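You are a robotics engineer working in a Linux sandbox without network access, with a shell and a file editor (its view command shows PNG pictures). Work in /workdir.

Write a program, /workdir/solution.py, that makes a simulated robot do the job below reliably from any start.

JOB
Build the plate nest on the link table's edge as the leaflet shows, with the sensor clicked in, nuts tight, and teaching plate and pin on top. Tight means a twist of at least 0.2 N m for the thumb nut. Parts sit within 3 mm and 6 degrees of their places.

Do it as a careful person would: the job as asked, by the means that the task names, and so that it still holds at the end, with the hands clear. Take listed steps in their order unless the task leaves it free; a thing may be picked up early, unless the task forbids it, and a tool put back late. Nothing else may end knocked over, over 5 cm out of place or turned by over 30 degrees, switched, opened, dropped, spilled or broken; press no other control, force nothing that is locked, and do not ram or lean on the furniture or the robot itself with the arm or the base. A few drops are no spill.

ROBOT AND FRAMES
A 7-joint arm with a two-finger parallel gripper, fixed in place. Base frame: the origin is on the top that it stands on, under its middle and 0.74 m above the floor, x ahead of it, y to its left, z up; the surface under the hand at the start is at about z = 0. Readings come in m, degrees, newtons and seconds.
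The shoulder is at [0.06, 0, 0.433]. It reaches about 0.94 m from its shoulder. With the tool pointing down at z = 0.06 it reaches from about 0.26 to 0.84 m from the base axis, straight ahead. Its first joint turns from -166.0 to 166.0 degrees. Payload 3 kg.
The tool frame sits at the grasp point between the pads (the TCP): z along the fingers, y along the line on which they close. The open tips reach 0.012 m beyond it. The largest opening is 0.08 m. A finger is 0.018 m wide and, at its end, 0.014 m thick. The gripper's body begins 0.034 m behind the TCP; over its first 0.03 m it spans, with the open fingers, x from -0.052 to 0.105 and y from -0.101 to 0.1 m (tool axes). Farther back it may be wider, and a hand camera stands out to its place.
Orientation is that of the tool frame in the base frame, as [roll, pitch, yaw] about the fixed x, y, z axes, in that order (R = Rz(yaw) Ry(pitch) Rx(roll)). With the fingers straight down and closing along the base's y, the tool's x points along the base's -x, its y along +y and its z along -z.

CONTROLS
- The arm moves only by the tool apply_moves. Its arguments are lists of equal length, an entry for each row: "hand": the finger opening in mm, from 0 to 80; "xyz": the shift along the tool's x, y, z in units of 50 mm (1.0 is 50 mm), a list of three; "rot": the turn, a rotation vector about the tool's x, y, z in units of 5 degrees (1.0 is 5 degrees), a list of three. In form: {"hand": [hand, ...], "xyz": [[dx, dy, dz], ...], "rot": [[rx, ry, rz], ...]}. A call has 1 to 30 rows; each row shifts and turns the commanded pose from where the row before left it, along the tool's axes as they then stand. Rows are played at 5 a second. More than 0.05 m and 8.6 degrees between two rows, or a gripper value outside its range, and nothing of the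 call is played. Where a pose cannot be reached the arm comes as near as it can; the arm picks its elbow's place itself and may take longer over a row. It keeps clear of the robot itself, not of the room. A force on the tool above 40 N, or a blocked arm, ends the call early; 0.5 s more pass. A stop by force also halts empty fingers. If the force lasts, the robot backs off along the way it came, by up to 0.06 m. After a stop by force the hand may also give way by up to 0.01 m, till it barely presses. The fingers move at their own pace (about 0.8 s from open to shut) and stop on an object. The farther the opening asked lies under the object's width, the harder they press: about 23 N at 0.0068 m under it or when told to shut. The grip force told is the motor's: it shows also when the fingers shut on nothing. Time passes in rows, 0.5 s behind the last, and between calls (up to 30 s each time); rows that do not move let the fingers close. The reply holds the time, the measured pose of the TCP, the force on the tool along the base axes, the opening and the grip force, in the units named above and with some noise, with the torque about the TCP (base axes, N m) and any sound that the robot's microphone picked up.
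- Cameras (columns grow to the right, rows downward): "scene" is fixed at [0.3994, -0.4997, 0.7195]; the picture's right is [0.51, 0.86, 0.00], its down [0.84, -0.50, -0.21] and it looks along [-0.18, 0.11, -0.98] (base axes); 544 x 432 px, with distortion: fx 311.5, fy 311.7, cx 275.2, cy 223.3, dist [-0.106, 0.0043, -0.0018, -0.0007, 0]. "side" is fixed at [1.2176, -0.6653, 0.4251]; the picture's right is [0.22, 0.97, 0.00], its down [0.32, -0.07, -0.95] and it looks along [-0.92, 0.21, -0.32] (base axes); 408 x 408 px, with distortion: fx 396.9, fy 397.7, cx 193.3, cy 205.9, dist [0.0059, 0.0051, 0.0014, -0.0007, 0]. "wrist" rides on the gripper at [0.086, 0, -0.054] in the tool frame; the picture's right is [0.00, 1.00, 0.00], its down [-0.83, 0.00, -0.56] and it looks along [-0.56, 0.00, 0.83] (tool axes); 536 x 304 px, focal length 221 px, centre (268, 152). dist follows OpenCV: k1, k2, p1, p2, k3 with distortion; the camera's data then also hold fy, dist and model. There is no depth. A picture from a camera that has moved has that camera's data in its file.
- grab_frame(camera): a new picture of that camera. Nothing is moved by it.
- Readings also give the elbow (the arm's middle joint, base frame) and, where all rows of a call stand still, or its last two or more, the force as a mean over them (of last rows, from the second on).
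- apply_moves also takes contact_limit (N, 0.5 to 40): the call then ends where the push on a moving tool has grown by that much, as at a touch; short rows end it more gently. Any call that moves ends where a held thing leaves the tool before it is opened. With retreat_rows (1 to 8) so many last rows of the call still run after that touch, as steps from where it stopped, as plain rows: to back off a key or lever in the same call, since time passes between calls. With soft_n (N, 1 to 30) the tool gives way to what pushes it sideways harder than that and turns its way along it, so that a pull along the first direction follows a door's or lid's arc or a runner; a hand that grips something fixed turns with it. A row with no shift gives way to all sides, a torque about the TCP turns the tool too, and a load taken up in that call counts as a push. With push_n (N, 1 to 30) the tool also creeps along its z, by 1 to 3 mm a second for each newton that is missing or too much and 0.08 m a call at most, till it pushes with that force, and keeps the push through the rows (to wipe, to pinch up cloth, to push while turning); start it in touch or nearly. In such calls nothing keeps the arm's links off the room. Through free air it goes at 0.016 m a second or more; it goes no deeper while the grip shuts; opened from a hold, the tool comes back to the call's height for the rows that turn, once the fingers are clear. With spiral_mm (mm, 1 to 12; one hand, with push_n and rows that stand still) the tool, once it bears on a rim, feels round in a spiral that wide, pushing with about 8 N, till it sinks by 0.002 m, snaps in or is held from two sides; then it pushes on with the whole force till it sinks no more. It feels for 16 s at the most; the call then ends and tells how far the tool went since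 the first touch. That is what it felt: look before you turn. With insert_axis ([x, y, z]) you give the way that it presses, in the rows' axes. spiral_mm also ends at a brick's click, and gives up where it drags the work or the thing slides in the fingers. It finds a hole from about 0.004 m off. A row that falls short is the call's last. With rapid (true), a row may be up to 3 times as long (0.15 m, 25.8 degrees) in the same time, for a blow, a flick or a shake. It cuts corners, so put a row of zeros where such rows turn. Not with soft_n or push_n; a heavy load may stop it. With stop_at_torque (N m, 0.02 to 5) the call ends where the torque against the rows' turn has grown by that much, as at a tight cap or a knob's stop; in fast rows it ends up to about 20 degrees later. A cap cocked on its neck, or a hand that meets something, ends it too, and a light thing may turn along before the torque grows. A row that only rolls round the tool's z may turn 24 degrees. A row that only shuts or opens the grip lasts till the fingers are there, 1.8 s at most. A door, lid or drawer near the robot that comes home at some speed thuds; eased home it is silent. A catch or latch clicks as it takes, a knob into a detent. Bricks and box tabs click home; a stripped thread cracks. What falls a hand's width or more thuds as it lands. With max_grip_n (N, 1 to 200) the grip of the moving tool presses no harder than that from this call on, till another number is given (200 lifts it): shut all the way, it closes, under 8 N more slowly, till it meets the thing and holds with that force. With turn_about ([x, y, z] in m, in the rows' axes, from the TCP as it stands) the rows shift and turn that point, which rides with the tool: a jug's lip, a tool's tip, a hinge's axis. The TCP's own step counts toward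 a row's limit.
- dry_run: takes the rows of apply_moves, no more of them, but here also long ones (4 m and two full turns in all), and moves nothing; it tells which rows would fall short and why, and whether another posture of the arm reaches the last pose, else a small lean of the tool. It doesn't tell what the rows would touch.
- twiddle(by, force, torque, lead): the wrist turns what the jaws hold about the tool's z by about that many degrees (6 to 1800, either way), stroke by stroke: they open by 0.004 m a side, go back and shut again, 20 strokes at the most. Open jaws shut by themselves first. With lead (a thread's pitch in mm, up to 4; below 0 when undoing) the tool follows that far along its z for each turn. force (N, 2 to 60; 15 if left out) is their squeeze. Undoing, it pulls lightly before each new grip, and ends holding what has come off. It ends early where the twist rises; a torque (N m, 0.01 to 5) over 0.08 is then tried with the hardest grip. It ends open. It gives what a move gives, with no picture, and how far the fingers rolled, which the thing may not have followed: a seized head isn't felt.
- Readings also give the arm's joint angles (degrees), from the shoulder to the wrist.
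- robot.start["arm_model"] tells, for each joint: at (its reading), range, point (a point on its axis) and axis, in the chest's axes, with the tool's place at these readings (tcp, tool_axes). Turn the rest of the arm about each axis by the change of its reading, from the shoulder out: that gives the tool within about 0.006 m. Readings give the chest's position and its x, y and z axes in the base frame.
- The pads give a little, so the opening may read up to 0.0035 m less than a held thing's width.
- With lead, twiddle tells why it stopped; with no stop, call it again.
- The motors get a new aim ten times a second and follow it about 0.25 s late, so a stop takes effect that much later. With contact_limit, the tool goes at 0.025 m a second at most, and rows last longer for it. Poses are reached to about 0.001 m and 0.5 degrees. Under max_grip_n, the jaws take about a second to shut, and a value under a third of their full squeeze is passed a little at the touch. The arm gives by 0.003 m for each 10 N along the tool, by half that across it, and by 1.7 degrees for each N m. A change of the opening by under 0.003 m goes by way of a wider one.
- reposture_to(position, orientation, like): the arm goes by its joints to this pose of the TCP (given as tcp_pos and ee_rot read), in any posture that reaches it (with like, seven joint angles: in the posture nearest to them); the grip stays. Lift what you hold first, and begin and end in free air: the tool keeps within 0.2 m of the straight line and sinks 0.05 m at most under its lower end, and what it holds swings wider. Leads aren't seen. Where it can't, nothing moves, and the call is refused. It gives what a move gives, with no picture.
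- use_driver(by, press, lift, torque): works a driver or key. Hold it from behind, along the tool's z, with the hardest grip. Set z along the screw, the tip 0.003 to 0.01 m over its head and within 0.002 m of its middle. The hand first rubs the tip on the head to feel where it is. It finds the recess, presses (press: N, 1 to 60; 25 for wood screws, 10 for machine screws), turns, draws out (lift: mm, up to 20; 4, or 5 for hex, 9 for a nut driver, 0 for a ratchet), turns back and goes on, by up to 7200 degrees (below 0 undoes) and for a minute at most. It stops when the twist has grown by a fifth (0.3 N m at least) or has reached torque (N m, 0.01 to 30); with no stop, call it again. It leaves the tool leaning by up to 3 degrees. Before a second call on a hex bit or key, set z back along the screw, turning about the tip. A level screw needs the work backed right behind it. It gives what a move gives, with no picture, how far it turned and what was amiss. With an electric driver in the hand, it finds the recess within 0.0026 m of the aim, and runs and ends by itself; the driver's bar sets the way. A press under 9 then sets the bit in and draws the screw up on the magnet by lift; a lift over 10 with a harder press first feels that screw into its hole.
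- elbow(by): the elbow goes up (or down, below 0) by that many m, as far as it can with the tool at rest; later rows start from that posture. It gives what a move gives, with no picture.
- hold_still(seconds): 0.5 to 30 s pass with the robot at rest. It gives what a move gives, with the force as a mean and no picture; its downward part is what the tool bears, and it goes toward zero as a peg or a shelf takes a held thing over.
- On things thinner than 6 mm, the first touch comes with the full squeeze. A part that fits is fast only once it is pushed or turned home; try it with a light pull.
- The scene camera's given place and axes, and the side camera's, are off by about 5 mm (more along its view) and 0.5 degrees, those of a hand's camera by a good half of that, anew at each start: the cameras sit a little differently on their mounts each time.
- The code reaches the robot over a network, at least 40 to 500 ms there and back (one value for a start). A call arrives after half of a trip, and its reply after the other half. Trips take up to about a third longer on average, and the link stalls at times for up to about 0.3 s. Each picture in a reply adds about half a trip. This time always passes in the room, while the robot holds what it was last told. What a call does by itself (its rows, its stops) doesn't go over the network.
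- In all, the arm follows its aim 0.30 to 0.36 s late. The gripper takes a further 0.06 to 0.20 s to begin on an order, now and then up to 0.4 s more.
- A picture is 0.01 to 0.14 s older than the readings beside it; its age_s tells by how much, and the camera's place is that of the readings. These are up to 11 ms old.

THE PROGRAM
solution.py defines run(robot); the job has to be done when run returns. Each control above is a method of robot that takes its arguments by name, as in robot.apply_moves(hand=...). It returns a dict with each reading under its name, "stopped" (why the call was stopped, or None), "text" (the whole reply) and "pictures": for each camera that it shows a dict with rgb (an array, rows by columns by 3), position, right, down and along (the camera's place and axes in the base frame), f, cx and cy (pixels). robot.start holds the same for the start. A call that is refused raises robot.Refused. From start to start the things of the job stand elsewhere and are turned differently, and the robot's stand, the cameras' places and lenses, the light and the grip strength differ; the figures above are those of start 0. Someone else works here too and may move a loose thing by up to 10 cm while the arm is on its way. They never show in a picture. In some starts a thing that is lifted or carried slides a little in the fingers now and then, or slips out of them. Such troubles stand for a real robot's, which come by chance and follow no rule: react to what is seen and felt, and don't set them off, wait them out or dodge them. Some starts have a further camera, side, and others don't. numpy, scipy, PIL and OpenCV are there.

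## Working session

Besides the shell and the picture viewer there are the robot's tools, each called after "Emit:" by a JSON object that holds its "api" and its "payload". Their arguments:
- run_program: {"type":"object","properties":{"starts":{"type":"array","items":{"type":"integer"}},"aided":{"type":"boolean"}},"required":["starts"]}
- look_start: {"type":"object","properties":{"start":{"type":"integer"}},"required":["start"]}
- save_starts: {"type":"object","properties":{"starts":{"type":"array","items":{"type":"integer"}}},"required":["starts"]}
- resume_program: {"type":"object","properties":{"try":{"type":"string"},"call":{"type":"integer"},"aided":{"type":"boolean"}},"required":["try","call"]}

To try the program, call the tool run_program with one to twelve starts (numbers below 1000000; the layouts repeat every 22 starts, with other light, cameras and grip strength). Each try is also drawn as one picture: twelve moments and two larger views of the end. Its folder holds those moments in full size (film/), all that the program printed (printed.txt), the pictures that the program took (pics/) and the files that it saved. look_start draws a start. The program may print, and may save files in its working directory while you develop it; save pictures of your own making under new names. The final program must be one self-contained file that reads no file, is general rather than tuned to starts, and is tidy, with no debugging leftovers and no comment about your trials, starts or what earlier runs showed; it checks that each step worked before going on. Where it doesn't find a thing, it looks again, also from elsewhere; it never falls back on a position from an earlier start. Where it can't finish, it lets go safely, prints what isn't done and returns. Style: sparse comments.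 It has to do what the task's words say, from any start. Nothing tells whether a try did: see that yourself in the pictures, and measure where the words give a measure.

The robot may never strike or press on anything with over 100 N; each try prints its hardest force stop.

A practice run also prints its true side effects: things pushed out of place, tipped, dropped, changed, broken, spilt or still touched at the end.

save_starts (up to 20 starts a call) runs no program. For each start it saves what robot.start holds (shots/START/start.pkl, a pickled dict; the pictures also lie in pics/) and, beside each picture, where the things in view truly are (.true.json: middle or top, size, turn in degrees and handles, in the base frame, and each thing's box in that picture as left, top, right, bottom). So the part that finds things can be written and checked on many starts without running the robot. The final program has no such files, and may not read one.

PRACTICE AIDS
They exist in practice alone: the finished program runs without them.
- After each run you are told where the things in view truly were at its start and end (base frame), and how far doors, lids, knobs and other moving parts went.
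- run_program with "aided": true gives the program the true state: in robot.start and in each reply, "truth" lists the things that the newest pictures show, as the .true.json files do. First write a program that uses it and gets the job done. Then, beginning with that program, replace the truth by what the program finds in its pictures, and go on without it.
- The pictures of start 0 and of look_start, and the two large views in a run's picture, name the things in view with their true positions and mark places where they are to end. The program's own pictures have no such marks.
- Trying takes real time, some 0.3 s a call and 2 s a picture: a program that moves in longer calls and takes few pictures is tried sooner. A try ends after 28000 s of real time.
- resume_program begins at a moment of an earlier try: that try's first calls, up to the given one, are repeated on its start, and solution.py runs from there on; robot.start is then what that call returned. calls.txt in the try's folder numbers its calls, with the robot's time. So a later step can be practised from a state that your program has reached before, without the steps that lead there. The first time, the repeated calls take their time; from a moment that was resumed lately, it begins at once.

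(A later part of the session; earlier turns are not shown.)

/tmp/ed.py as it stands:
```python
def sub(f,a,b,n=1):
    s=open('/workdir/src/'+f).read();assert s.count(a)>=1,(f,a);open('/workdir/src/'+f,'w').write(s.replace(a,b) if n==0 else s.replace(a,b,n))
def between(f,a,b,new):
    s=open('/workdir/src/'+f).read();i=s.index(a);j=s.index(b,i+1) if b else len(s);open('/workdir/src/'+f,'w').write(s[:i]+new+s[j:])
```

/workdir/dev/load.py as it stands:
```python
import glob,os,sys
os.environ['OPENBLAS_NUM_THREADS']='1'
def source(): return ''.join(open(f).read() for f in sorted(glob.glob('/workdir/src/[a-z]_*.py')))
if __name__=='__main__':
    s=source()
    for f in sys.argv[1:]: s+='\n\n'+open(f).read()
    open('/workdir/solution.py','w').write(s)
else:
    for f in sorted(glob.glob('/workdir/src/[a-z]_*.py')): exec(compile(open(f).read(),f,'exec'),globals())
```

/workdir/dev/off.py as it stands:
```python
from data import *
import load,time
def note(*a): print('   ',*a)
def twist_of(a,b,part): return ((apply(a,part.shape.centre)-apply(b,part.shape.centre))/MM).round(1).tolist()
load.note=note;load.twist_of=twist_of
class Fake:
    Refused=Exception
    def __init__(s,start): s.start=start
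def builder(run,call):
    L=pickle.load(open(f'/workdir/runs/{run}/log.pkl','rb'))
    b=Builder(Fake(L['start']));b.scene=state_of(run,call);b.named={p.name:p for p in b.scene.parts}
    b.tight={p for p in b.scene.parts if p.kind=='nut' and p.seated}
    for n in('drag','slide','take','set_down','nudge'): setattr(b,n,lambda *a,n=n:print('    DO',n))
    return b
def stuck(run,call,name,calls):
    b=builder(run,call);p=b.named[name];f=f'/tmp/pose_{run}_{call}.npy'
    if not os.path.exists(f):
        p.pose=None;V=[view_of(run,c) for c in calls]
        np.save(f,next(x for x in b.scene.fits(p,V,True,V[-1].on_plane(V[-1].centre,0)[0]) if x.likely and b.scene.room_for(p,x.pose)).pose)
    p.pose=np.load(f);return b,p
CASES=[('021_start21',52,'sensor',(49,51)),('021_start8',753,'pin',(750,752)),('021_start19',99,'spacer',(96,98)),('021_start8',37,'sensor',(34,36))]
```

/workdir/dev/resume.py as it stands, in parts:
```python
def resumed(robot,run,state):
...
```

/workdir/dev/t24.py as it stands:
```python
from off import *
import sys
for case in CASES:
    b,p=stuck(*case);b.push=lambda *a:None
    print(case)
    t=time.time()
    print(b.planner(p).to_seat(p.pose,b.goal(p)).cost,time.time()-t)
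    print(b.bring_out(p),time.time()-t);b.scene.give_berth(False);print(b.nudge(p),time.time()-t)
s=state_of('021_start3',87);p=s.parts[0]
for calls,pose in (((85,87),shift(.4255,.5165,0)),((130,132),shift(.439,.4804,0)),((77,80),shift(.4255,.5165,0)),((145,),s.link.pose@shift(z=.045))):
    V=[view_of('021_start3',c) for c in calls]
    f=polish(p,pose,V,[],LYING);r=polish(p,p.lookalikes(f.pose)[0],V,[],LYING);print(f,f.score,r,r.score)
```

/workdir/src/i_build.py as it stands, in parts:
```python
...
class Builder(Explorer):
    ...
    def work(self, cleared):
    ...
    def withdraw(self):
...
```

```bash
cd /workdir; cat src/e_find.py src/g_look.py
```

```text
# ---------------------------------------------------------------- finding things

def disc(radius, step):
    count = int(radius / step)
    moves = grid(*[np.arange(-count, count + 1) * step] * 2, [0.0])
    return moves[np.linalg.norm(moves, axis=1) <= radius + 1e-9]


def headings(thing, rest, step):
    """The ways a thing can be turned while it lies in one of its rests."""
    span = 2 * np.pi / max(thing.fold, 1)
    count = 1 if abs(rest[2, 2]) > 0.9 and not thing.fold else int(np.ceil(span * thing.shape.radius / step))
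    return [turn(z=span * i / count) @ rest for i in range(count)]


def suited(views, thing, pose):
    on_table = thing.colour == 'steel' and not upright(pose) and pose[2, 3] < 12 * MM
    return [view.tints for view in views] if on_table else views


def search(thing, poses, moves, step, views, others, leeway=LYING, axes=None, possible=None):
    """The best fit near any of the poses shifted by any of the moves."""
    edge, colour, _ = sweep(thing, poses, moves, suited(views, thing, poses[0]), others, 0.6 * step, 50)
    scores = edge + 0.6 * colour
    depth = min(np.linalg.norm(view.eye - poses[0][:3, 3]) for view in views)
    spread = np.clip(0.7 * step * views[0].focal / depth, 1.2, 6)
    ranked = [shift(*moves[scores[i].argmax()]) @ poses[i] for i in np.argsort(-scores.max(1))[:8]]
    best = list(itertools.islice(filter(possible or np.any, ranked), 2)) or ranked[:1]
    return max((polish(thing, pose, views, others, leeway, axes, spread) for pose in best), key=lambda fit: fit.score)


def polish(thing, pose, views, others, leeway, axes=None, spread=2.0):
    views = suited(views, thing, pose)
    refined = refine(thing.shape, pose, views, others, leeway, frame(apply(pose, thing.shape.centre), axes), spread)
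    if not thing.fold:
        refined = refined @ turn(z=-rotvec(inverse(pose) @ refined)[2])
    return Fit(thing, refined, views, others)


def leaning(thing, pose, views, others, possible):
    """The best fit near a pose for a thing that has come to rest at a slant."""
    step, cube = max(4 * MM, thing.shape.radius / 10), grid(*[np.arange(-3, 4)] * 3)
    for tilts, spin, moves in (((0, 15, 30, 45), 14, step * (cube + 2 * UP)), ((0, 8, 16), 6, step / 2 * cube)):
        spins = (0, spin, -spin) if thing.fold or not upright(pose) else (0,)
        turns = [turn(*way) @ turn(z=a * DEG) for i, tilt in enumerate(tilts) for way in compass(tilt * DEG, 1 + 5 * i) for a in spins]
        poses = [about(apply(pose, thing.shape.centre), motion) @ pose for motion in turns]
        fit = search(thing, poses, moves, np.ptp(moves) / 8, views, others, LEANING, possible=possible)
        pose = fit.pose
    return best_way_round(thing, fit, views, others, LEANING)


def best_way_round(thing, fit, views, others, leeway, handicap=0.0):
    rivals = [polish(thing, pose, views, others, leeway, spread=3) for pose in thing.lookalikes(fit.pose)]
    return max([fit] + rivals, key=lambda rival: rival.score - handicap * (rival is not fit))


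class Fit:
    """How well a pose agrees with the pictures: enough to be sure, to be likely, or to be present where it was expected."""

    def __init__(self, thing, pose, views, others):
        self.pose = pose
        self.edge, self.colour, self.pixels = judge(thing, pose, views, others)
        self.score = self.edge + 0.3 * self.colour
        self.sure = self.edge > 0.27 and self.pixels > 9000 * thing.shape.radius
        if thing.kind == 'sensor':
            lens = lens_agreement(thing, pose, views, others)
            self.score, self.sure = self.score + 0.2 * lens, self.sure and (lens > 0.15 or upright(pose))
        tinted = self.colour > (0.2 if thing.colour == 'steel' else 0.3)
        self.likely = (self.edge > 0.14 and tinted) or (self.sure and self.edge > 0.45 and thing.kind != 'guide')
        self.present = self.likely or (self.edge > 0.33 and self.pixels > 80)

    def __repr__(self):
        return f'e{self.edge:.2f} c{self.colour:.2f} px{self.pixels:.0f} at {(self.pose[:3, 3] / MM).round(1)} up{self.pose[2, 2]:.2f}'


def lens_agreement(sensor, pose, views, others):
    """Above 0 if the sensor's dark end shows where this pose has it."""
    votes = [0.0]
    for view, (height, side) in itertools.product(views, ((0.0, -1), (sensor.shape.high[2], 1))):
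        point = apply(pose, [(0, 0, height)])
        if side * unit(view.eye - point[0]) @ pose[:3, 2] > 0.3 and view.shows(point, others)[0]:
            votes.append(side * (1 - 2 * sample(view.colours[sensor.colour], view.project(point))[0, 0]))
    return np.mean(votes)


def distinct(points, apart):
    kept = []
    for point in points:
        if all(np.linalg.norm(point - other) > apart for other in kept):
            kept.append(point)
    return kept


class Scene:
    """Where everything is believed to be."""

    def __init__(self):
        self.link = Thing('link table', LINK, 'black')
        self.leaflet = Thing('leaflet', LEAFLET, 'white', bulk=LEAFLET_BULK)
        self.holder = Thing('parts holder', HOLDER, 'white')
        self.stand = Thing('stand', STAND, 'black')
        self.stand.pose = np.eye(4)
        self.parts = kit()
        self.table, self.letdowns, self.bumps = np.zeros((0, 2), np.float32), [], []
        self.give_berth(wide=True)

    def give_berth(self, wide):
        self.wide, self.leaflet.berth, self.stand.berth = (True, 8 * MM, 5 * MM) if wide else (False, 3 * MM, 2 * MM)

    def known(self, *but):
        things = [self.stand, self.leaflet, self.link, self.holder] + self.parts
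        return [t for t in things if t.pose is not None and t not in but]

    def missing(self):
        parts = sorted(self.parts, key=lambda t: (t.colour == 'steel', t.colour == 'black', -t.shape.radius))
        return [t for t in [self.leaflet, self.link, self.holder] + parts if t.pose is None]

    def add_table(self, view):
        green = cv2.erode(((view.colours['table'] > 0.9) & ~view.mask([], 6)).astype(np.uint8), np.ones((5, 5), np.uint8))
        _, labels, stats, _ = cv2.connectedComponentsWithStats(green)
        points = view.on_plane(np.argwhere((labels > 0) & (stats[labels, 4] > 2000))[:, ::-1], 0)[:, :2]
        points = np.vstack([self.table, points[np.linalg.norm(points, axis=1) < 1.3]])
        if len(points):
            self.table = cv2.convexHull(points.astype(np.float32))[:, 0]

    def inland(self, points):
        """Distance from the table's edge, below 0 beyond it."""
        inward = unit(np.roll(self.table, -1, 0) - self.table)[:, ::-1] * (-1, 1)
        return (np.atleast_2d(points)[:, :2] @ inward.T - np.sum(self.table * inward, 1)).min(1)

    def room_for(self, thing, pose):
        """Whether a thing could lie there: on the table, in nothing else and not right under the link table's top."""
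        centre = apply(pose, thing.shape.centre)
        if sum(kind == thing.kind and np.linalg.norm(centre - place) < 0.015 for kind, place in self.letdowns) > 2:
            return False
        if np.linalg.norm(centre[:2]) > 1.05 and thing in self.parts or apply(pose, thing.shape.corners)[:, 2].min() < -4 * MM:
            return False
        points = np.vstack([apply(pose, thinned(thing.skin, 300)), centre, np.maximum(centre, (-np.inf, -np.inf, 0.038))])
        return self.inland(centre)[0] > -0.01 and all(
            t.bulk.depth(apply(inverse(t.pose), points)).min() > -3.5 * MM - t.berth for t in self.known(thing))

    def link_fits(self, views):
        """The link table shows by its red dot on black."""
        dot, seeds = np.array([-70, 72.1, LINK_Z]) * MM, []
        for view in views:
            dark = cv2.blur(view.colours['black'], (25, 25))
            red = (view.colours['red'] > 0.5) & ~view.mask(self.known())
            _, _, stats, middles = cv2.connectedComponentsWithStats(red.astype(np.uint8))
            for middle, area in zip(middles[1:], stats[1:, 4]):
                seed = view.on_plane(middle, dot[2])[0]
                size = area * (apply(view.inverse, seed)[2] / view.focal) ** 2 / (np.pi * (7 * MM) ** 2)
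                if 0.3 < size < 8 and area > 3 and self.inland(seed)[0] > 0:
                    seeds.append((-sample(dark, middle[None, None])[0, 0], tuple(seed)))
        for seed in distinct([np.array(seed) for _, seed in sorted(seeds)], 8 * MM)[:4]:
            poses = [shift(*seed) @ turn(z=a) @ shift(*-dot) for a in np.arange(0, 360, 4) * DEG]
            yield search(self.link, poses, disc(5 * MM, 5 * MM), 5 * MM, views, self.known())

    def leaflet_fits(self, views):
        """The leaflet is the one big white sheet, with table round it."""
        def sheet(places):
            return np.c_[0.21 * places[:, 0], -0.096 + 0.153 * places[:, 1], 0.265 * np.maximum(places[:, 1], 0)]

        face = sheet(grid(np.linspace(-0.93, 0.93, 6), [0.04, 0.3, 0.6, 0.95]))
        round_it = sheet(np.vstack([grid(np.linspace(-0.93, 0.93, 8), [-0.12]), grid([-1.08, 1.08], [0.05, 0.25, 0.5])]))
        maps = []
        for view in views:
            free, white, table = ~view.mask(self.known()), view.colours['white'], view.colours['table']
            maps.append([cv2.blur((m * free).astype(np.float32), (9, 9)) for m in (white - 3 * table, table - white)])

        def ranked(places, yaws):
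            votes = np.zeros((len(yaws), len(places)))
            for (view, pair), (i, yaw) in itertools.product(zip(views, maps), enumerate(yaws)):
                for vote, points in zip(pair, (face, round_it)):
                    pixels = view.project(apply(turn(z=yaw), points) + places[:, None])
                    votes[i] += np.sum(sample(vote, pixels) * view.frames(pixels), 1)
            return [(places[votes[i].argmax()], yaws[i]) for i in np.argsort(-votes.max(1))]

        places = disc(1.1, 0.03)
        for place, yaw in ranked(places[self.inland(places) > -0.05], np.arange(0, 360, 10) * DEG)[:3]:
            place, yaw = ranked(place + disc(0.05, 0.007), yaw + np.arange(-8, 9, 2) * DEG)[0]
            poses = [shift(*place) @ turn(z=yaw + a * DEG) for a in range(-4, 5)]
            yield search(self.leaflet, poses, disc(0.025, 4 * MM), 4 * MM, views, self.known())

    def patches(self, views, colour, heights, width, others):
        """Places where the pictures agree on a patch of colour that nothing known accounts for, the best first."""
        cell, low = 3 * MM, self.table.min(0)
        size = np.ceil((self.table.max(0) - low) / cell).astype(int)
        columns, rows = np.arange(size[0], dtype=np.float32), np.arange(size[1], dtype=np.float32)[:, None]
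        votes = np.zeros((size[1], size[0], 2), np.float32)
        for view in views:
            free = (~view.mask(others)).astype(np.float32)
            layers = np.dstack([view.colours[colour] * free, free])
            for height in heights:
                to_view = view.matrix @ view.inverse[:3] @ [[cell, 0, low[0]], [0, cell, low[1]], [0, 0, height], [0, 0, 1]]
                depth = float(to_view[2, 0]) * columns + float(to_view[2, 1]) * rows + float(to_view[2, 2])
                weight = (depth > 0.03) * (0.8 / len(heights) / np.maximum(depth, 0.15))
                votes += weight[..., None] * cv2.warpPerspective(layers, to_view, size, flags=cv2.WARP_INVERSE_MAP | 1)
        votes = cv2.GaussianBlur(votes, (0, 0), 0.25 * width / cell)
        share = votes[..., 0] / (votes[..., 1] + 1)
        share -= 0.95 * cv2.GaussianBlur(share, (0, 0), 1.4 * width / cell)
        peaks = np.argwhere((share > 0.1) & (share >= cv2.dilate(share, np.ones((5, 5), np.uint8))))
        peaks = peaks[np.argsort(-share[tuple(peaks.T)])]
        places = np.c_[low + cell * peaks[:, ::-1], np.zeros(len(peaks))]
        return distinct(places[self.inland(places) > 0][:60], 0.5 * width)

    def levels(self, thing):
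        """The flat tops that a fallen part may lie on: their heights, and the things that they belong to."""
        tops = [(self.link, LINK_Z), (self.link, BRACKET_Z), (self.holder, 18.6)]
        tops += [(part, part.shape.solids[0][1, 0, 2] / MM) for part in self.parts if part.fold == 2]
        return [(t.pose[2, 3] + height * MM, t) for t, height in tops if t in self.known(thing)]

    def seeds(self, thing, views, fallen, level=0.0, support=None):
        size, others = thing.shape.high - thing.shape.low, self.known(thing)
        if support:
            others = [t for t in others if t.colour == thing.colour != 'black' or t.shape.radius < 0.04]
        heights = level + np.array([0.15, 0.55] if fallen else [0.3, 0.65]) * size[2]
        seeds = self.patches(views, thing.colour, heights, size[:2].mean(), others)
        if thing.colour == 'steel':
            seeds = distinct(self.patches(views, 'glint', level + size[2:], 8 * MM, others)[:8] + seeds[:10], 5 * MM)
        seeds = [seed + level * UP for seed in seeds]
        if support:
            seeds = [s for s in seeds if support.shape.depth(apply(inverse(support.pose), [s - 2 * MM * UP]))[0] < 0]
        return seeds[:{'steel': 18, 'black': 12}.get(thing.colour, 4) // (3 if support else 1)]

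    def nearest(self, views, place):
        views = [view for view in views if view.shows(place[None] + 0.02 * UP, [self.leaflet]).all()]
        return sorted(views, key=lambda view: np.linalg.norm(view.eye - place))[:4]

    def resting_fits(self, thing, views, fallen):
        step, others = max(2.5 * MM, thing.shape.radius / 16), self.known(thing)
        moves, possible = disc(0.5 * thing.shape.radius + 3 * MM, step), functools.partial(self.room_for, thing)
        for level in [(0.0, None)] + self.levels(thing) * fallen:
            for seed in self.seeds(thing, views, fallen, *level):
                near = self.nearest(views, seed)
                for rest in thing.rests[:None if fallen else 1] if near else ():
                    poses = [shift(*seed) @ pose for pose in headings(thing, rest, 2.5 * step)]
                    vague = thing.colour in ('black', 'steel')
                    if not vague or sweep(thing, poses[::3], moves, suited(near, thing, rest), others, step / 2, 40)[0].max() > 0.1:
                        yield search(thing, poses, moves, step, near, others, possible=possible)

    def leaning_fits(self, thing, views, rough):
        """From rough fits that lie close to something else."""
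        others, possible, tried = self.known(thing), functools.partial(self.room_for, thing), []
        for fit in rough:
            centre = apply(fit.pose, thing.shape.centre)
            near = self.nearest(views, centre)
            close = any(t.bulk.depth(apply(inverse(t.pose), [centre]))[0] < thing.shape.radius + 5 * MM for t in others)
            repeat = any(distance(fit.pose, pose) < 0.3 * thing.shape.radius and fit.pose[:3, 2] @ pose[:3, 2] > 0.9 for pose in tried)
            if close and near and not repeat and len(tried) < 3:
                tried.append(fit.pose)
                fit = leaning(thing, fit.pose, near, others, possible)
                fit.score -= 0.08
                yield fit

    def fits(self, thing, views, fallen, last=None):
        """Places for a thing, the best first. One that may have fallen can lie any way up, and on or against something."""
        def rank(fit):
            return -fit.score + (0 if last is None else 0.5 * max(np.linalg.norm((fit.pose[:3, 3] - last)[:2]) - 0.15, 0))

        if thing is self.link or thing is self.leaflet:
            return sorted(self.link_fits(views) if thing is self.link else self.leaflet_fits(views), key=rank)
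        fits = sorted(self.resting_fits(thing, views, fallen), key=rank)
        if last is not None and fits and not (fits[0].edge > 0.5 and fits[0].sure):
            fits += self.leaning_fits(thing, views, fits[:10])
        return sorted(fits, key=rank)


# ---------------------------------------------------------------- moving about and looking

class Trouble(Exception):
    """A step went wrong and has to be begun afresh."""


class Replan(Exception):
    """Things do not lie quite as the plan had them."""


class Hopeless(Exception):
    """The job cannot be finished."""


class Explorer:
    """Moves the hand through free space and keeps the scene up to date from its pictures."""

    def __init__(self, robot):
        self.robot, self.arm, self.lens, self.scene = robot, Arm(robot), Lens(), Scene()
        self.optics = robot.start['pictures']['wrist']
        self.overview = View(robot.start['pictures']['scene'], Lens(), self.arm.pose, self.arm.gap, fixed=True)
        self.scene.add_table(self.overview)
        self.views, self.held, self.last_seen = [], None, {}

    def room(self, *but):
        return Room(self.scene.known(self.held, *but), self.arm.model)

    def floor(self):
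        """Until the tall things are known the hand stays above them."""
        return 0.33 if self.scene.leaflet.pose is None or self.scene.link.pose is None else 0.0

    def travel(self, goal, opening=None, like=None):
        arm = self.arm
        opening = arm.opening if opening is None else opening
        width = arm.gap if self.held else max(opening, arm.gap)
        route = self.room().route(arm.pose, arm.joints, goal, width, self.held, self.floor(), like)
        if route is None:
            raise Trouble('there is no free way for the arm')
        rise, swings = route
        if distance(rise, arm.pose) > 2 * MM or opening != arm.opening:
            self.move([rise], opening)
        for pose, joints in swings:
            try:
                arm.reposture(pose, joints)
            except self.robot.Refused:
                arm.play([arm.model.forward(q)[0] for q in np.linspace(arm.joints, joints, 9)[1:-1]] + [pose] * 3, step=0.03)
            if arm.reading['stopped'] or distance(arm.pose, pose) > 0.02:
                arm.aim = arm.pose
                raise Trouble('the arm was stopped on its way')
        if distance(arm.aim, goal) > 0.1 * MM:
            self.move([goal] * 3)

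    def move(self, poses, opening=None, **options):
        if not self.arm.play(poses, opening, **options):
            raise Trouble('the arm was stopped on its way')

    def look(self):
        if self.held:
            self.held.pose = self.arm.pose @ self.held.grip
        picture = self.robot.grab_frame(camera='wrist')['pictures']['wrist']
        view = View(picture, self.lens, self.arm.pose, self.arm.gap + 2 * bool(self.held))
        self.views = self.views[-19:] + [view]
        return view

    def viewpoints(self, aim, ranges):
        """Sights of a point from all round."""
        for span, pitch, yaw in itertools.product(ranges, (30, 5), range(0, 360, 40)):
            camera = self.lens.camera(tool_pose((0, 0, 0), yaw * DEG, pitch * DEG))
            place = aim - span * unit(camera[:3, 2] - 0.12 * camera[:3, 1]) - camera[:3, 3]
            place[2] = max(place[2], self.floor())
            tool = tool_pose(place, yaw * DEG, pitch * DEG)
            yield Sight(self.optics, self.lens.camera(tool), tool, 80)

    def visit(self, sights, worth):
        """Takes a picture from the best of the sights that the arm can get to."""
        room, options = self.room(), []
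        for value, sight in sorted(((worth(s), s) for s in sights), key=lambda pair: -pair[0]):
            joints = room.posture(sight.tool) if value > 0 and room.hand_gap(sight.tool, 80) > 14 * MM else None
            if joints is not None:
                options.append((value / (1 + 0.08 * np.abs(joints - self.arm.joints).sum()), sight.tool))
            if len(options) == 8:
                break
        for _, tool in sorted(options, key=lambda option: -option[0]):
            if room.route(self.arm.pose, self.arm.joints, tool, 80, None, self.floor()):
                self.travel(tool, 80)
                return self.look()
        return None

    def look_closer(self, thing):
        spots, others = apply(thing.pose, thing.spots), self.scene.known(thing)
        before = [unit(view.eye - thing.centre) for view in self.views if view.shows(spots, others).mean() > 0.5]

        def worth(sight):
            ray = sight.eye - thing.centre
            novelty = min([np.linalg.norm(unit(ray) - earlier) for earlier in before] + [0.6])
            return sight.shows(spots, others).mean() ** 2 * (0.2 + novelty) / np.linalg.norm(ray)

        span = 0.15 + 1.5 * thing.shape.radius
        return self.visit(self.viewpoints(thing.centre, (span, span + 0.06)), worth)

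    def look_further(self, centre, radius, span):
        """Looks at the stretch of table that has been seen least."""
        scene, shoulder = self.scene, self.arm.model.shoulder
        cells = disc(0.9, 0.03) + (shoulder[0], shoulder[1], 0.015)
        cells = cells[scene.inland(cells) > 0]
        for thing in scene.known():
            cells = cells[thing.bulk.depth(apply(inverse(thing.pose), cells)) > 3 * MM]
        tall = [t for t in scene.known() if t.shape.radius > 0.12]

        def seen(sight):
            return sight.shows(cells, tall) * (0.4 / np.linalg.norm(cells - sight.eye, axis=1)) ** 2

        need = np.exp(-1.5 * sum(map(seen, self.views), np.zeros(len(cells))))
        need /= 1 + (np.linalg.norm((cells - centre)[:, :2], axis=1) / radius) ** 4
        cells, need = cells[need > 0.03 * need.max()], need[need > 0.03 * need.max()]
        nearby = np.linalg.norm(cells[::3, None] - cells, axis=2) < 0.35 * span
        aims = distinct(cells[::3][np.argsort(-(nearby @ need))], 0.4 * span)[:3]
        sights = [sight for aim in aims for sight in self.viewpoints(aim, [span])]
        return self.visit(sights, lambda sight: need @ np.minimum(seen(sight), 1))

    def locate(self, thing, fits, fallen):
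        """Gives a thing the best place that the pictures offer, and tells how well it fits."""
        key = thing.kind, thing.colour
        if key not in fits:
            views = self.views + [self.overview] * (thing is self.scene.leaflet)
            fits[key] = self.scene.fits(thing, views, fallen, self.last_seen.get(thing))
        for fit in fits[key]:
            if fit.likely and self.scene.room_for(thing, fit.pose):
                thing.pose = fit.pose
                return fit
        return None

    def confirm(self, thing, fits, fallen):
        """Finds a thing; where the pictures leave a doubt it looks from nearer."""
        doubted = []
        for _ in range(4):
            thing.pose = None
            fit = self.locate(thing, fits, fallen)
            note(thing, fit)
            if fit is None or sum(distance(fit.pose, pose) < 0.012 for pose in doubted) > 1:
                return
            if fit.sure and (doubted or upright(fit.pose) and not fallen):
                return
            doubted.append(fit.pose)
            if self.look_closer(thing):
                fits.clear()
            elif fit.sure or thing not in self.last_seen:
                return
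            else:
                self.scene.letdowns += [(thing.kind, thing.centre)] * 3
        thing.pose = None

    def survey(self, things, centre, radius, fallen=False):
        """Looks over the table till these things are found, or more pictures bring nothing."""
        for count in range(14):
            fits = {}
            for thing in self.scene.missing():
                if thing in things and self.views:
                    self.confirm(thing, fits, thing in self.scene.parts and (fallen or count % 3 == 2))
            if all(thing.pose is not None for thing in things):
                return True
            wide = count % 4 == 3 if fallen else count < 6
            view = self.look_further(centre, radius * (1 + count / 6), 0.4 if wide or self.floor() else 0.23)
            if view:
                self.scene.add_table(view)
        return False

    def explore(self):
        scene = self.scene
        guess = max(scene.link_fits([self.overview]), key=lambda fit: fit.score, default=None)
        centre = guess.pose[:3, 3] if guess and guess.likely else self.arm.pose[:3, 3]
        note('guess', guess)
        if not self.survey([scene.link, scene.leaflet], centre, 0.3):
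            raise Trouble('the link table and the leaflet were not both found')
        self.calibrate()
        self.survey(scene.missing(), scene.link.centre, 0.42)
        scene.leaflet.pose = polish(scene.leaflet, scene.leaflet.pose, self.views, scene.known(scene.leaflet), LYING, spread=4).pose

    def calibrate(self):
        """Learns how the camera sits from pictures of the link table with only the last joint turned."""
        link, views, room = self.scene.link, [], self.room()
        place = apply(link.pose, (0, 0, 0.155))
        outward = np.arctan2(*(place - self.arm.model.shoulder)[1::-1])
        for roll in (-190, -100, -10, 80):
            tool = tool_pose(place, outward + (180 - roll) * DEG)
            if room.hand_gap(tool, 80) > 13 * MM and room.posture(tool) is not None:
                self.travel(tool, 80)
                views.append(self.look())
        for spread in (12, 20, 8):
            calibrate(self.lens, link, views, self.scene.known(link), spread)
            if Fit(link, link.pose, views, self.scene.known(link)).edge > 0.45:
                break
        for view in self.views:
            view.place(self.lens.camera(view.tool))
        note('mount', (self.lens.mount[:3] / MM).round(2), (self.lens.mount[3:] / DEG).round(2),
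             [Fit(link, link.pose, [view], self.scene.known(link)) for view in views])
```

```bash
cd /workdir; sed -i "s/'set_down','nudge')/'set_down','push')/" dev/off.py; python3 dev/load.py dev/rec.py; time python3 dev/t24.py
```

```text
('021_start21', 52, 'sensor', (49, 51))
inf 0.15244531631469727
    OUT sensor inf None None
False 0.5465459823608398
    NUDGE sensor None (0, array([ 0.  , -0.06,  0.  ]))
True 1.077728271484375
('021_start8', 753, 'pin', (750, 752))
inf 0.17245841026306152
    OUT pin inf None None
False 0.6500551700592041
    NUDGE pin None None
False 19.69472646713257
('021_start19', 99, 'spacer', (96, 98))
4.5907153687372615 1.9076564311981201
    OUT spacer 4.2 (False, (10, 0, 7), 0.0) None
    DO take
    DO set_down
True 3.238441228866577
    NUDGE spacer None (0, array([0.0125, 0.025 , 0.    ]))
True 3.7619457244873047
('021_start8', 37, 'sensor', (34, 36))
inf 0.23149704933166504
    OUT sensor inf None None
False 0.7158737182617188
    NUDGE sensor None (15, array([-0.0125,  0.0375,  0.    ]))
True 1.839576244354248
e0.41 c0.99 px536 at [425.4 516.7   0. ] up1.00 0.5712511955671267 e0.50 c0.99 px430 at [425.4 516.6  34.7] up-1.00 0.9333997791421852
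e0.44 c0.99 px530 at [439.1 480.3  -0. ] up1.00 0.606877602679678 e0.53 c0.99 px425 at [439.1 480.2  34.7] up-1.00 0.9638577963690034
e0.29 c0.97 px244 at [426.1 516.    0. ] up1.00 0.44559625998560676 e0.48 c0.96 px175 at [426.8 515.3  34.7] up-1.00 0.8944762489136392
e0.35 c0.97 px217 at [299.7 450.8  45. ] up1.00 0.5382856605424089 e0.39 c0.94 px172 at [299.7 450.7  79.7] up-1.00 0.7745685980658435
real	0m38.639s
user	0m40.631s
sys	0m0.663s
```

```bash
cd /workdir; cat dev/resume.py dev/rec.py dev/load.py; ls runs/021_start21 | head -30; grep -n "" runs/021_start21/notes.txt | sed -n 20,60p | cut -c1-220
```

```text
def resumed(robot,run,state):
    old=pickle.load(open(f'/workdir/runs/{run}/log.pkl','rb'))['start'];now=robot.start
    robot.start=old;b=Builder(robot);b.arm.take(now,rebase=True)
    st=pickle.load(open(f'/workdir/runs/{run}/state{state}.pkl','rb'));s=b.scene
    for t in [s.link,s.leaflet,s.holder]+s.parts:
        t.pose,t.grip,t.seated=st['things'][t.name]
        if t.name==st['held']: b.held=t;t.width=st.get('width') or HOLDS[t.kind].width
    s.table=st['table'];b.lens.__dict__.update(st['lens']);b.arm.opening=st['opening']
    b.tight={b.named[n] for n in st.get('tight',[])};b.last_seen={b.named[n]:p for n,p in st.get('last',{}).items()}
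    return b
import pickle,time,traceback,glob,os
LOG=open('notes.txt','w');LOUD=False
T0=[time.time(),None]
def note(*a):
    r=T0[1]
    print(f'[{len(r.log)}]' if r else '',*a,flush=True,file=LOG)
    if LOUD: print(f'[{len(r.log)}]' if r else '',*a,flush=True)
def twist_of(a,b,part):
    return ((apply(a,part.shape.centre)-apply(b,part.shape.centre))/MM).round(1).tolist()+(rotvec(a@inverse(b))/DEG).round(1).tolist()
def checkpoint(b):
    s=b.scene
    pickle.dump(dict(things={t.name:(t.pose,t.grip,t.seated) for t in [s.link,s.leaflet,s.holder]+s.parts},table=s.table,lens=b.lens.__dict__,
      held=b.held and b.held.name,tight=[t.name for t in b.tight],last={t.name:p for t,p in b.last_seen.items()},opening=b.arm.opening,width=b.held and b.held.width),open(f'state{len(T0[1].log)}.pkl','wb'))
class Recorder:
    def __init__(s,robot): s.robot,s.start,s.Refused,s.log=robot,robot.start,robot.Refused,[]
    def __getattr__(s,name):
        def call(**kw):
            t=time.process_time()
            try: r=getattr(s.robot,name)(**kw)
            except s.Refused as e:
                s.log.append((name,kw,str(e),t));note('REFUSED',name,str(e)[:200]);raise
            s.log.append((name,kw,r,t))
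            if r.get('stopped'): note('STOP',name,str(r['stopped'])[:140])
            return r
        return call
_run=run
def run(robot):
    r=Recorder(robot);T0[1]=r
    try: _run(r)
    except Exception: traceback.print_exc(file=__import__('sys').stdout)
    finally:
        pickle.dump(dict(start=r.start,log=r.log),open('log.pkl','wb'));print('cpu',round(time.process_time()),'real',round(time.time()-T0[0]),'calls',len(r.log))
import glob,os,sys
os.environ['OPENBLAS_NUM_THREADS']='1'
def source(): return ''.join(open(f).read() for f in sorted(glob.glob('/workdir/src/[a-z]_*.py')))
if __name__=='__main__':
    s=source()
    for f in sys.argv[1:]: s+='\n\n'+open(f).read()
    open('/workdir/solution.py','w').write(s)
else:
    for f in sorted(glob.glob('/workdir/src/[a-z]_*.py')): exec(compile(open(f).read(),f,'exec'),globals())
calls.txt
film
film.png
log.pkl
notes.txt
pics
printed.txt
solution.py
state19.pkl
state35.pkl
state46.pkl
state52.pkl
state55.pkl
state58.pkl
20:[19] OUT first black guide 2.2 (False, (10, -4), 0.0) None None
21:[22] hover first black guide e0.47 c0.97 px295 at [560.1 351.4   0. ] up1.00 [-0.1 -0.1  0. ]
22:[24] at first black guide e0.56 c0.95 px613 at [5.597e+02 3.514e+02 2.000e-01] up1.00 [-0.3  0.   0.2] arm [-0.6 -0.1  0.5]
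23:[25] gap 21.8 34.6
24:[31] grip  e0.55 [-0.1, -0.0, 0.2, 0.2, 0.7, 0.4] e0.42 [-0.5, -0.0, 0.5, 0.3, -0.6, 0.6] e0.56 [-0.2, -0.0, 0.3, 0.3, 0.8, 0.4]
25:[33] STOP apply_moves stopped in row 8: the force on the tool changed by as much as was asked; the commanded pose now lies on the row's line, as far along as the 
26:[33] down [0.7 0.1 0.2]
27:[35] PLAN sensor 0.5 ((0, 0), 0.0)
28:[37] hover sensor e0.57 c0.91 px197 at [214.6 484.7  -0. ] up1.00 [-1.2 -0.3 -0. ]
29:[39] at sensor e0.57 c0.96 px526 at [2.147e+02 4.848e+02 2.000e-01] up1.00 [0.1 0.1 0.2] arm [ 1.1  0.7 -0.3]
30:[40] gap 15.2 33.4
31:[42] INJECT sensor 0.65 [432. 365. 120.] seat [550. 300.  45.]
32:[46] TROUBLE let go on purpose
33:[49] sensor e0.63 c0.96 px139 at [378.2 346.7   7.8] up-0.00
34:[51] sensor e0.64 c0.97 px285 at [378.2 346.6   7.8] up0.00
35:[52] FOUND sensor True (array([370., 362.,   8.]), array([-1.,  0.,  0.])) truth [([0.37, 0.361, 0.008], [0.016, 0.016, 0.036])]
36:[52] PLAN sensor inf None
37:[52] OUT sensor inf None None None
38:[52] PLAN sensor inf None
39:[52] OUT sensor inf None None None
40:[52] TROUBLE the sensor cannot be reached
41:[52] sensor e0.64 c0.97 px285 at [378.2 346.6   7.8] up0.00
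42:[54] sensor e0.64 c0.98 px411 at [378.2 346.4   7.8] up0.00
43:[55] FOUND sensor True (array([370., 362.,   8.]), array([-1.,  0.,  0.])) truth [([0.37, 0.361, 0.008], [0.016, 0.016, 0.036])]
44:[55] PLAN sensor inf None
45:[55] OUT sensor inf None None None
46:[55] TROUBLE the sensor cannot be reached
47:[55] sensor e0.64 c0.98 px411 at [378.2 346.4   7.8] up0.00
48:[57] sensor e0.63 c0.98 px558 at [378.3 346.4   7.8] up0.00
49:[58] FOUND sensor True (array([370., 361.,   8.]), array([-1.,  0.,  0.])) truth [([0.37, 0.361, 0.008], [0.016, 0.016, 0.036])]
50:[58] PLAN sensor inf None
51:[58] OUT sensor inf None None None
52:[58] TROUBLE the sensor cannot be reached
53:[58] sensor None
54:[60] sensor None
55:[62] sensor None
56:[65] sensor None
57:[69] sensor None
58:[72] sensor None
59:[75] sensor None
60:[78] sensor None
```

```bash
cd /workdir; cat > /tmp/e3.py <<'E'
exec(open('/tmp/ed.py').read())
sub('e_find.py',"""    return max([fit] + rivals, key=lambda rival: rival.score - handicap * (rival is not fit))""",
"""    handicap *= 2 if thing.kind == 'sensor' else 1
    return max([fit] + rivals, key=lambda rival: rival.score - handicap * (rival is not fit))""")
E
python3 /tmp/e3.py
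cat > dev/x_push.py <<'E'
def run(robot):
    b=resumed(robot,RUN,STATE);p=b.named[NAME]
    undone=b.undone
    b.undone=lambda:[] if p.seated else undone()
    try: b.work(True)
    except Hopeless as e: print('Stop',e)
    b.withdraw()
E
echo "RUN,STATE,NAME='021_start21',52,'sensor'" > dev/x_at.py
python3 dev/load.py dev/x_at.py dev/resume.py dev/x_push.py dev/rec.py; sed -n 48,56p runs/021_start21/calls.txt | cut -c1-150
```

```text
48 135.6 s reposture_to
49 135.8 s grab_frame
50 143.2 s reposture_to
51 143.4 s grab_frame
52 144.8 s grab_frame
53 178.2 s reposture_to
54 178.4 s grab_frame
55 180.2 s grab_frame
56 215.1 s reposture_to
```

Emit:
{"api": "resume_program", "payload": {"try": "021_start21", "call": 52}}

```text
start 21: the program ran to its end; ended at 587 s after 162 calls; force stops 0; side effects: none; picture: runs/022_start21/film.png
truly, at the start (base frame, m): height spacer middle [0.658, 0.442, 0.009], turned -67.0 degrees; nest deck middle [0.811, 0.239, 0.005], turned -163.0 degrees; corner guide middle [0.56, 0.351, 0.022], turned 163.0 degrees; corner guide middle [0.24, 0.289, 0.022], turned 100.0 degrees; corner guide middle [0.534, 0.443, 0.022], turned -154.0 degrees; corner guide middle [0.311, 0.509, 0.022], turned -40.0 degrees; teaching plate middle [0.43, 0.458, 0.015], turned -72.0 degrees; teaching pin middle [0.088, 0.394, 0.025], turned -169.0 degrees; plate sensor middle [0.215, 0.485, 0.018], turned -113.0 degrees; thumb nut middle [0.304, 0.289, 0.009], turned -71.0 degrees; thumb nut middle [0.054, 0.343, 0.009], turned 23.0 degrees; parts holder middle [0.25, 0.38, 0.01], turned 180.0 degrees
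truly, at the end (base frame, m): height spacer middle [0.658, 0.442, 0.009], turned -67.0 degrees; nest deck middle [0.811, 0.239, 0.005], turned -163.0 degrees; corner guide middle [-0.019, 0.48, 0.022], turned 0.0 degrees; corner guide middle [0.24, 0.289, 0.022], turned 100.0 degrees; corner guide middle [0.534, 0.443, 0.022], turned -154.0 degrees; corner guide middle [0.311, 0.509, 0.022], turned -40.0 degrees; teaching plate middle [0.301, 0.2, 0.015], turned 0.0 degrees; teaching pin middle [0.088, 0.394, 0.025], turned -169.0 degrees; plate sensor middle [0.55, 0.3, 0.063], turned 10.0 degrees; thumb nut middle [0.304, 0.289, 0.009], turned -71.0 degrees; thumb nut middle [0.054, 0.343, 0.009], turned 23.0 degrees; parts holder middle [0.25, 0.38, 0.01], turned 180.0 degrees; leaflet middle [0.575, -0.021, 0.133], turned 179.0 degrees
Trying again: the arm was stopped on its way.
Trying again: the sensor lies another way round.
Trying again: the sensor lies another way round.
Trying again: the sensor lies another way round.
Trying again: the sensor does not go in.
cpu 125 real 578 calls 162
```

```bash
cd /workdir; cut -c1-230 runs/022_start21/notes.txt
```

```text
[2] sensor e0.50 c0.95 px97 at [393.5 357.1   7.8] up0.00
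[4] sensor e0.62 c0.97 px245 at [394.7 356.4   7.6] up0.08
[6] sensor e0.60 c0.98 px370 at [394.4 356.4   7.8] up0.00
[6] PLAN sensor inf None
[6] OUT sensor 5.4 (False, (0, 6, 0), 0.0) None
[9] hover sensor e0.60 c0.98 px446 at [394.5 356.4   7.8] up0.00 3 [ 0.2 -0.   0. ]
[9] PLAN sensor inf None
[9] OUT sensor inf None None
[9] OUT plate 0.4 (False, (0, 0, 0), 0.0) None
[12] hover plate e0.54 c0.97 px1046 at [429.8 457.6  -0. ] up1.00 1 [-0.5 -0.6 -0. ]
[14] at plate e0.57 c0.99 px2450 at [ 4.301e+02  4.577e+02 -3.000e-01] up1.00 [ 0.3  0.  -0.3] arm [-0.  -0.4 -0.2]
[15] gap 26.9 34.7
[20] grip  e0.69 [-0.2, 0.1, 0.1, -0.1, -0.3, -0.1] e0.69 [-0.2, 0.1, 0.1, -0.0, -0.3, -0.0] e0.69 [-0.2, 0.1, 0.1, -0.1, -0.3, -0.1]
[22] STOP apply_moves stopped in row 12: the force on the tool changed by as much as was asked; the commanded pose now lies on the row's line, as far along as the
[22] down [ 0.8 -0.2 -0.1]
[24] PLAN sensor inf None
[24] OUT sensor 3.1 (True, (0, 0, 0), 0.0) None
[27] hover sensor e0.56 c0.97 px149 at [394.  355.8   7.8] up0.00 1 [-0.3 -0.8  0. ]
[29] at sensor e0.48 c0.98 px323 at [394.1 355.8   7.8] up0.00 [0.1 0.  0. ] arm [0.6 0.  0. ]
[30] gap 34.9 34.0
[33] STOP reposture_to the held thing left the tool; the commanded pose is now the measured one
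[33] TROUBLE the arm was stopped on its way
[36] sensor e0.42 c0.93 px113 at [420.8 379.8   7.8] up0.00
[38] sensor e0.65 c0.95 px220 at [395.2 356.3   7.8] up-0.00
[38] PLAN sensor inf None
[38] OUT sensor 3.1 (True, (0, 0, 0), 0.0) None
[41] hover sensor e0.65 c0.97 px369 at [395.  356.4   7.8] up0.00 3 [-0.2  0.1  0. ]
[43] at sensor e0.62 c0.98 px543 at [395.1 356.4   7.9] up0.00 [ 0.2 -0.   0.1] arm [0.4 0.6 0.5]
[44] gap 34.9 34.1
[49] grip  e0.68 [-0.2, -0.1, 0.3, -0.0, 0.0, -0.1] e0.69 [-1.0, -0.0, 0.9, 0.1, -0.0, -0.0] e0.71 [-0.8, -0.1, 0.7, 0.0, -12.0, -0.1]
[51] STOP apply_moves stopped in row 8: the force on the tool changed by as much as was asked; the commanded pose now lies on the row's line, as far along as the 
[51] down [ 0.2 -0.4 -0.5]
[56] PLAN sensor 6.5 ((-28, 3, 0), 0.0)
[59] hover sensor e0.47 c0.98 px332 at [428.1 407.1   7.8] up0.00 2 [ 0.5 -0.6 -0. ]
[61] at sensor e0.45 c0.97 px577 at [428.1 407.1   7.8] up0.00 [-0.  0. -0.] arm [-0.4 -0.5  0.7]
[61] other way e0.57 c0.97 px487 at [452.8 431.8   7.8] up-0.00
[61] TROUBLE the sensor lies another way round
[63] PLAN sensor inf None
[63] OUT sensor 3.1 (True, (0, 0, 0), 0.0) None
[67] hover sensor e0.56 c0.97 px461 at [452.8 431.7   7.8] up-0.00 3 [-0.  -0.1  0. ]
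[69] at sensor e0.60 c0.98 px699 at [452.6 431.6   7.8] up-0.00 [-0.2 -0.1 -0. ] arm [ 0.6 -0.9  0.3]
[70] gap 34.9 34.2
[75] grip  e0.61 [0.0, -0.1, 0.4, -0.1, 0.0, -0.0] e0.63 [-0.8, -0.0, 0.9, -0.0, -0.0, 0.1] e0.64 [-0.7, -0.0, 0.8, -0.0, -12.0, 0.1]
[77] STOP apply_moves stopped in row 8: the force on the tool changed by as much as was asked; the commanded pose now lies on the row's line, as far along as the 
[77] down [ 0.4  0.1 -0.5]
[82] PLAN sensor 6.5 ((-28, 3, 0), 0.0)
[85] hover sensor e0.48 c0.98 px330 at [427.5 407.9   7.8] up0.00 2 [-0.1  0.2 -0. ]
[87] at sensor e0.54 c0.91 px574 at [427.7 407.7   7.9] up0.00 [ 0.2 -0.2  0.1] arm [ 0.2 -0.3  0.8]
[87] other way e0.54 c0.91 px486 at [452.4 431.9   7.9] up-0.00
[87] TROUBLE the sensor lies another way round
[89] PLAN sensor inf None
[89] OUT sensor 3.1 (True, (0, 0, 0), 0.0) None
[93] hover sensor e0.58 c0.91 px462 at [452.7 432.2   7.9] up-0.00 3 [0.3 0.2 0. ]
[95] at sensor e0.55 c0.94 px702 at [452.6 432.1   7.8] up-0.00 [-0.1 -0.  -0. ] arm [-1.6 -0.5  0.1]
[96] gap 35.2 33.7
[101] grip  e0.66 [-0.0, -0.2, 0.3, -0.1, 0.0, 0.0] e0.64 [-1.0, 0.0, 1.0, 0.1, 0.0, 0.0] e0.64 [-0.7, -0.1, 0.8, -0.1, -8.0, 0.0]
[103] STOP apply_moves stopped in row 8: the force on the tool changed by as much as was asked; the commanded pose now lies on the row's line, as far along as the 
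[103] down [-0.1 -0.3 -0.4]
[108] PLAN sensor 6.5 ((-28, 3, 0), 0.0)
[111] hover sensor e0.50 c0.98 px332 at [427.5 407.3   7.8] up0.00 2 [-0.2 -0.4  0. ]
[113] at sensor e0.48 c0.98 px574 at [427.5 407.2   8. ] up0.00 [ 0.  -0.1  0.2] arm [-0.5  0.1  0.2]
[113] other way e0.60 c0.97 px484 at [452.3 431.6   8. ] up-0.00
[113] TROUBLE the sensor lies another way round
[115] PLAN sensor inf None
[115] OUT sensor 3.1 (True, (0, 0, 0), 0.0) None
[119] hover sensor e0.65 c0.97 px461 at [452.5 431.8   8. ] up-0.00 3 [0.2 0.2 0. ]
[121] at sensor e0.64 c0.98 px696 at [452.2 431.6   7.9] up-0.00 [-0.2 -0.2 -0.1] arm [-0.1  0.6 -0.8]
[122] gap 34.6 33.9
[127] grip  e0.61 [-0.3, -0.2, 0.3, 0.1, 0.0, -0.1] e0.66 [-1.2, -0.0, 1.0, 0.1, -0.0, -0.1] e0.67 [-1.3, -0.0, 1.0, 0.1, -12.0, -0.1]
[129] STOP apply_moves stopped in row 8: the force on the tool changed by as much as was asked; the commanded pose now lies on the row's line, as far along as the 
[129] down [ 0.8 -0.3 -0.3]
[134] PLAN sensor 6.5 ((-28, 3, 0), 0.0)
[137] hover sensor e0.57 c0.97 px333 at [428.1 406.9   7.8] up0.00 2 [ 0.4 -0.8  0. ]
[139] at sensor e0.58 c0.88 px577 at [428.1 406.9   7.8] up0.00 [ 0.  0. -0.] arm [0.7 0.9 1.2]
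[140] gap 15.0 34.4
[145] grip  e0.43 [-0.3, 0.2, -0.5, 0.1, -0.7, 0.2] e0.44 [-1.5, 0.1, 0.3, 0.1, -1.0, 0.1] e0.37 [-0.7, 0.1, 3.1, 0.1, 8.2, 0.1]
[145] base link table e0.76 c0.75 px898 at [ 5.504e+02  2.996e+02 -5.000e-01] up1.00 [ 0.1 -0.3 -0.5]
[147] STOP apply_moves stopped in row 4: it sank and bears again, or is held from two sides; the commanded pose is now the measured one
[147] press [-1.6  0.6  3.8] ['snap']
[148] STOP apply_moves stopped in row 4: it sank and bears again, or is held from two sides; the commanded pose is now the measured one
[148] press [-0.7  0.1  3.9] ['snap']
[148] TROUBLE the sensor does not go in
[151] grip  e0.30 [-0.0, -0.1, 0.2, 0.0, 0.2, 0.0] e0.31 [-1.3, -0.1, 1.0, -0.0, -0.0, -0.0] e0.39 [-6.6, -0.2, 9.1, -0.1, 8.8, -0.2]
[155] grip  e0.39 [0.0, -0.1, 0.2, -0.0, -0.3, -0.1] e0.40 [-1.2, -0.1, 1.0, -0.0, -0.4, -0.1] e0.48 [-9.0, 0.1, 10.5, 0.1, 7.5, 0.1]
[155] base link table e0.65 c0.82 px1535 at [5.502e+02 2.998e+02 5.000e-01] up1.00 [-0.1 -0.1  0.5]
[157] STOP apply_moves stopped in row 4: it sank and bears again, or is held from two sides; the commanded pose is now the measured one
[157] press [-0.3  0.1  2.7] ['snap']
[158] STOP apply_moves stopped in row 4: it sank and bears again, or is held from two sides; the commanded pose is now the measured one
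[158] press [-0.4  0.1  2.7] ['snap']
[161] seat sensor e0.55 c0.88 px152 at [550.3 300.   45. ] up1.00 [-0.   0.   0.2] 0.5 proud e0.42 [-0.1  0.1  3.3]
```

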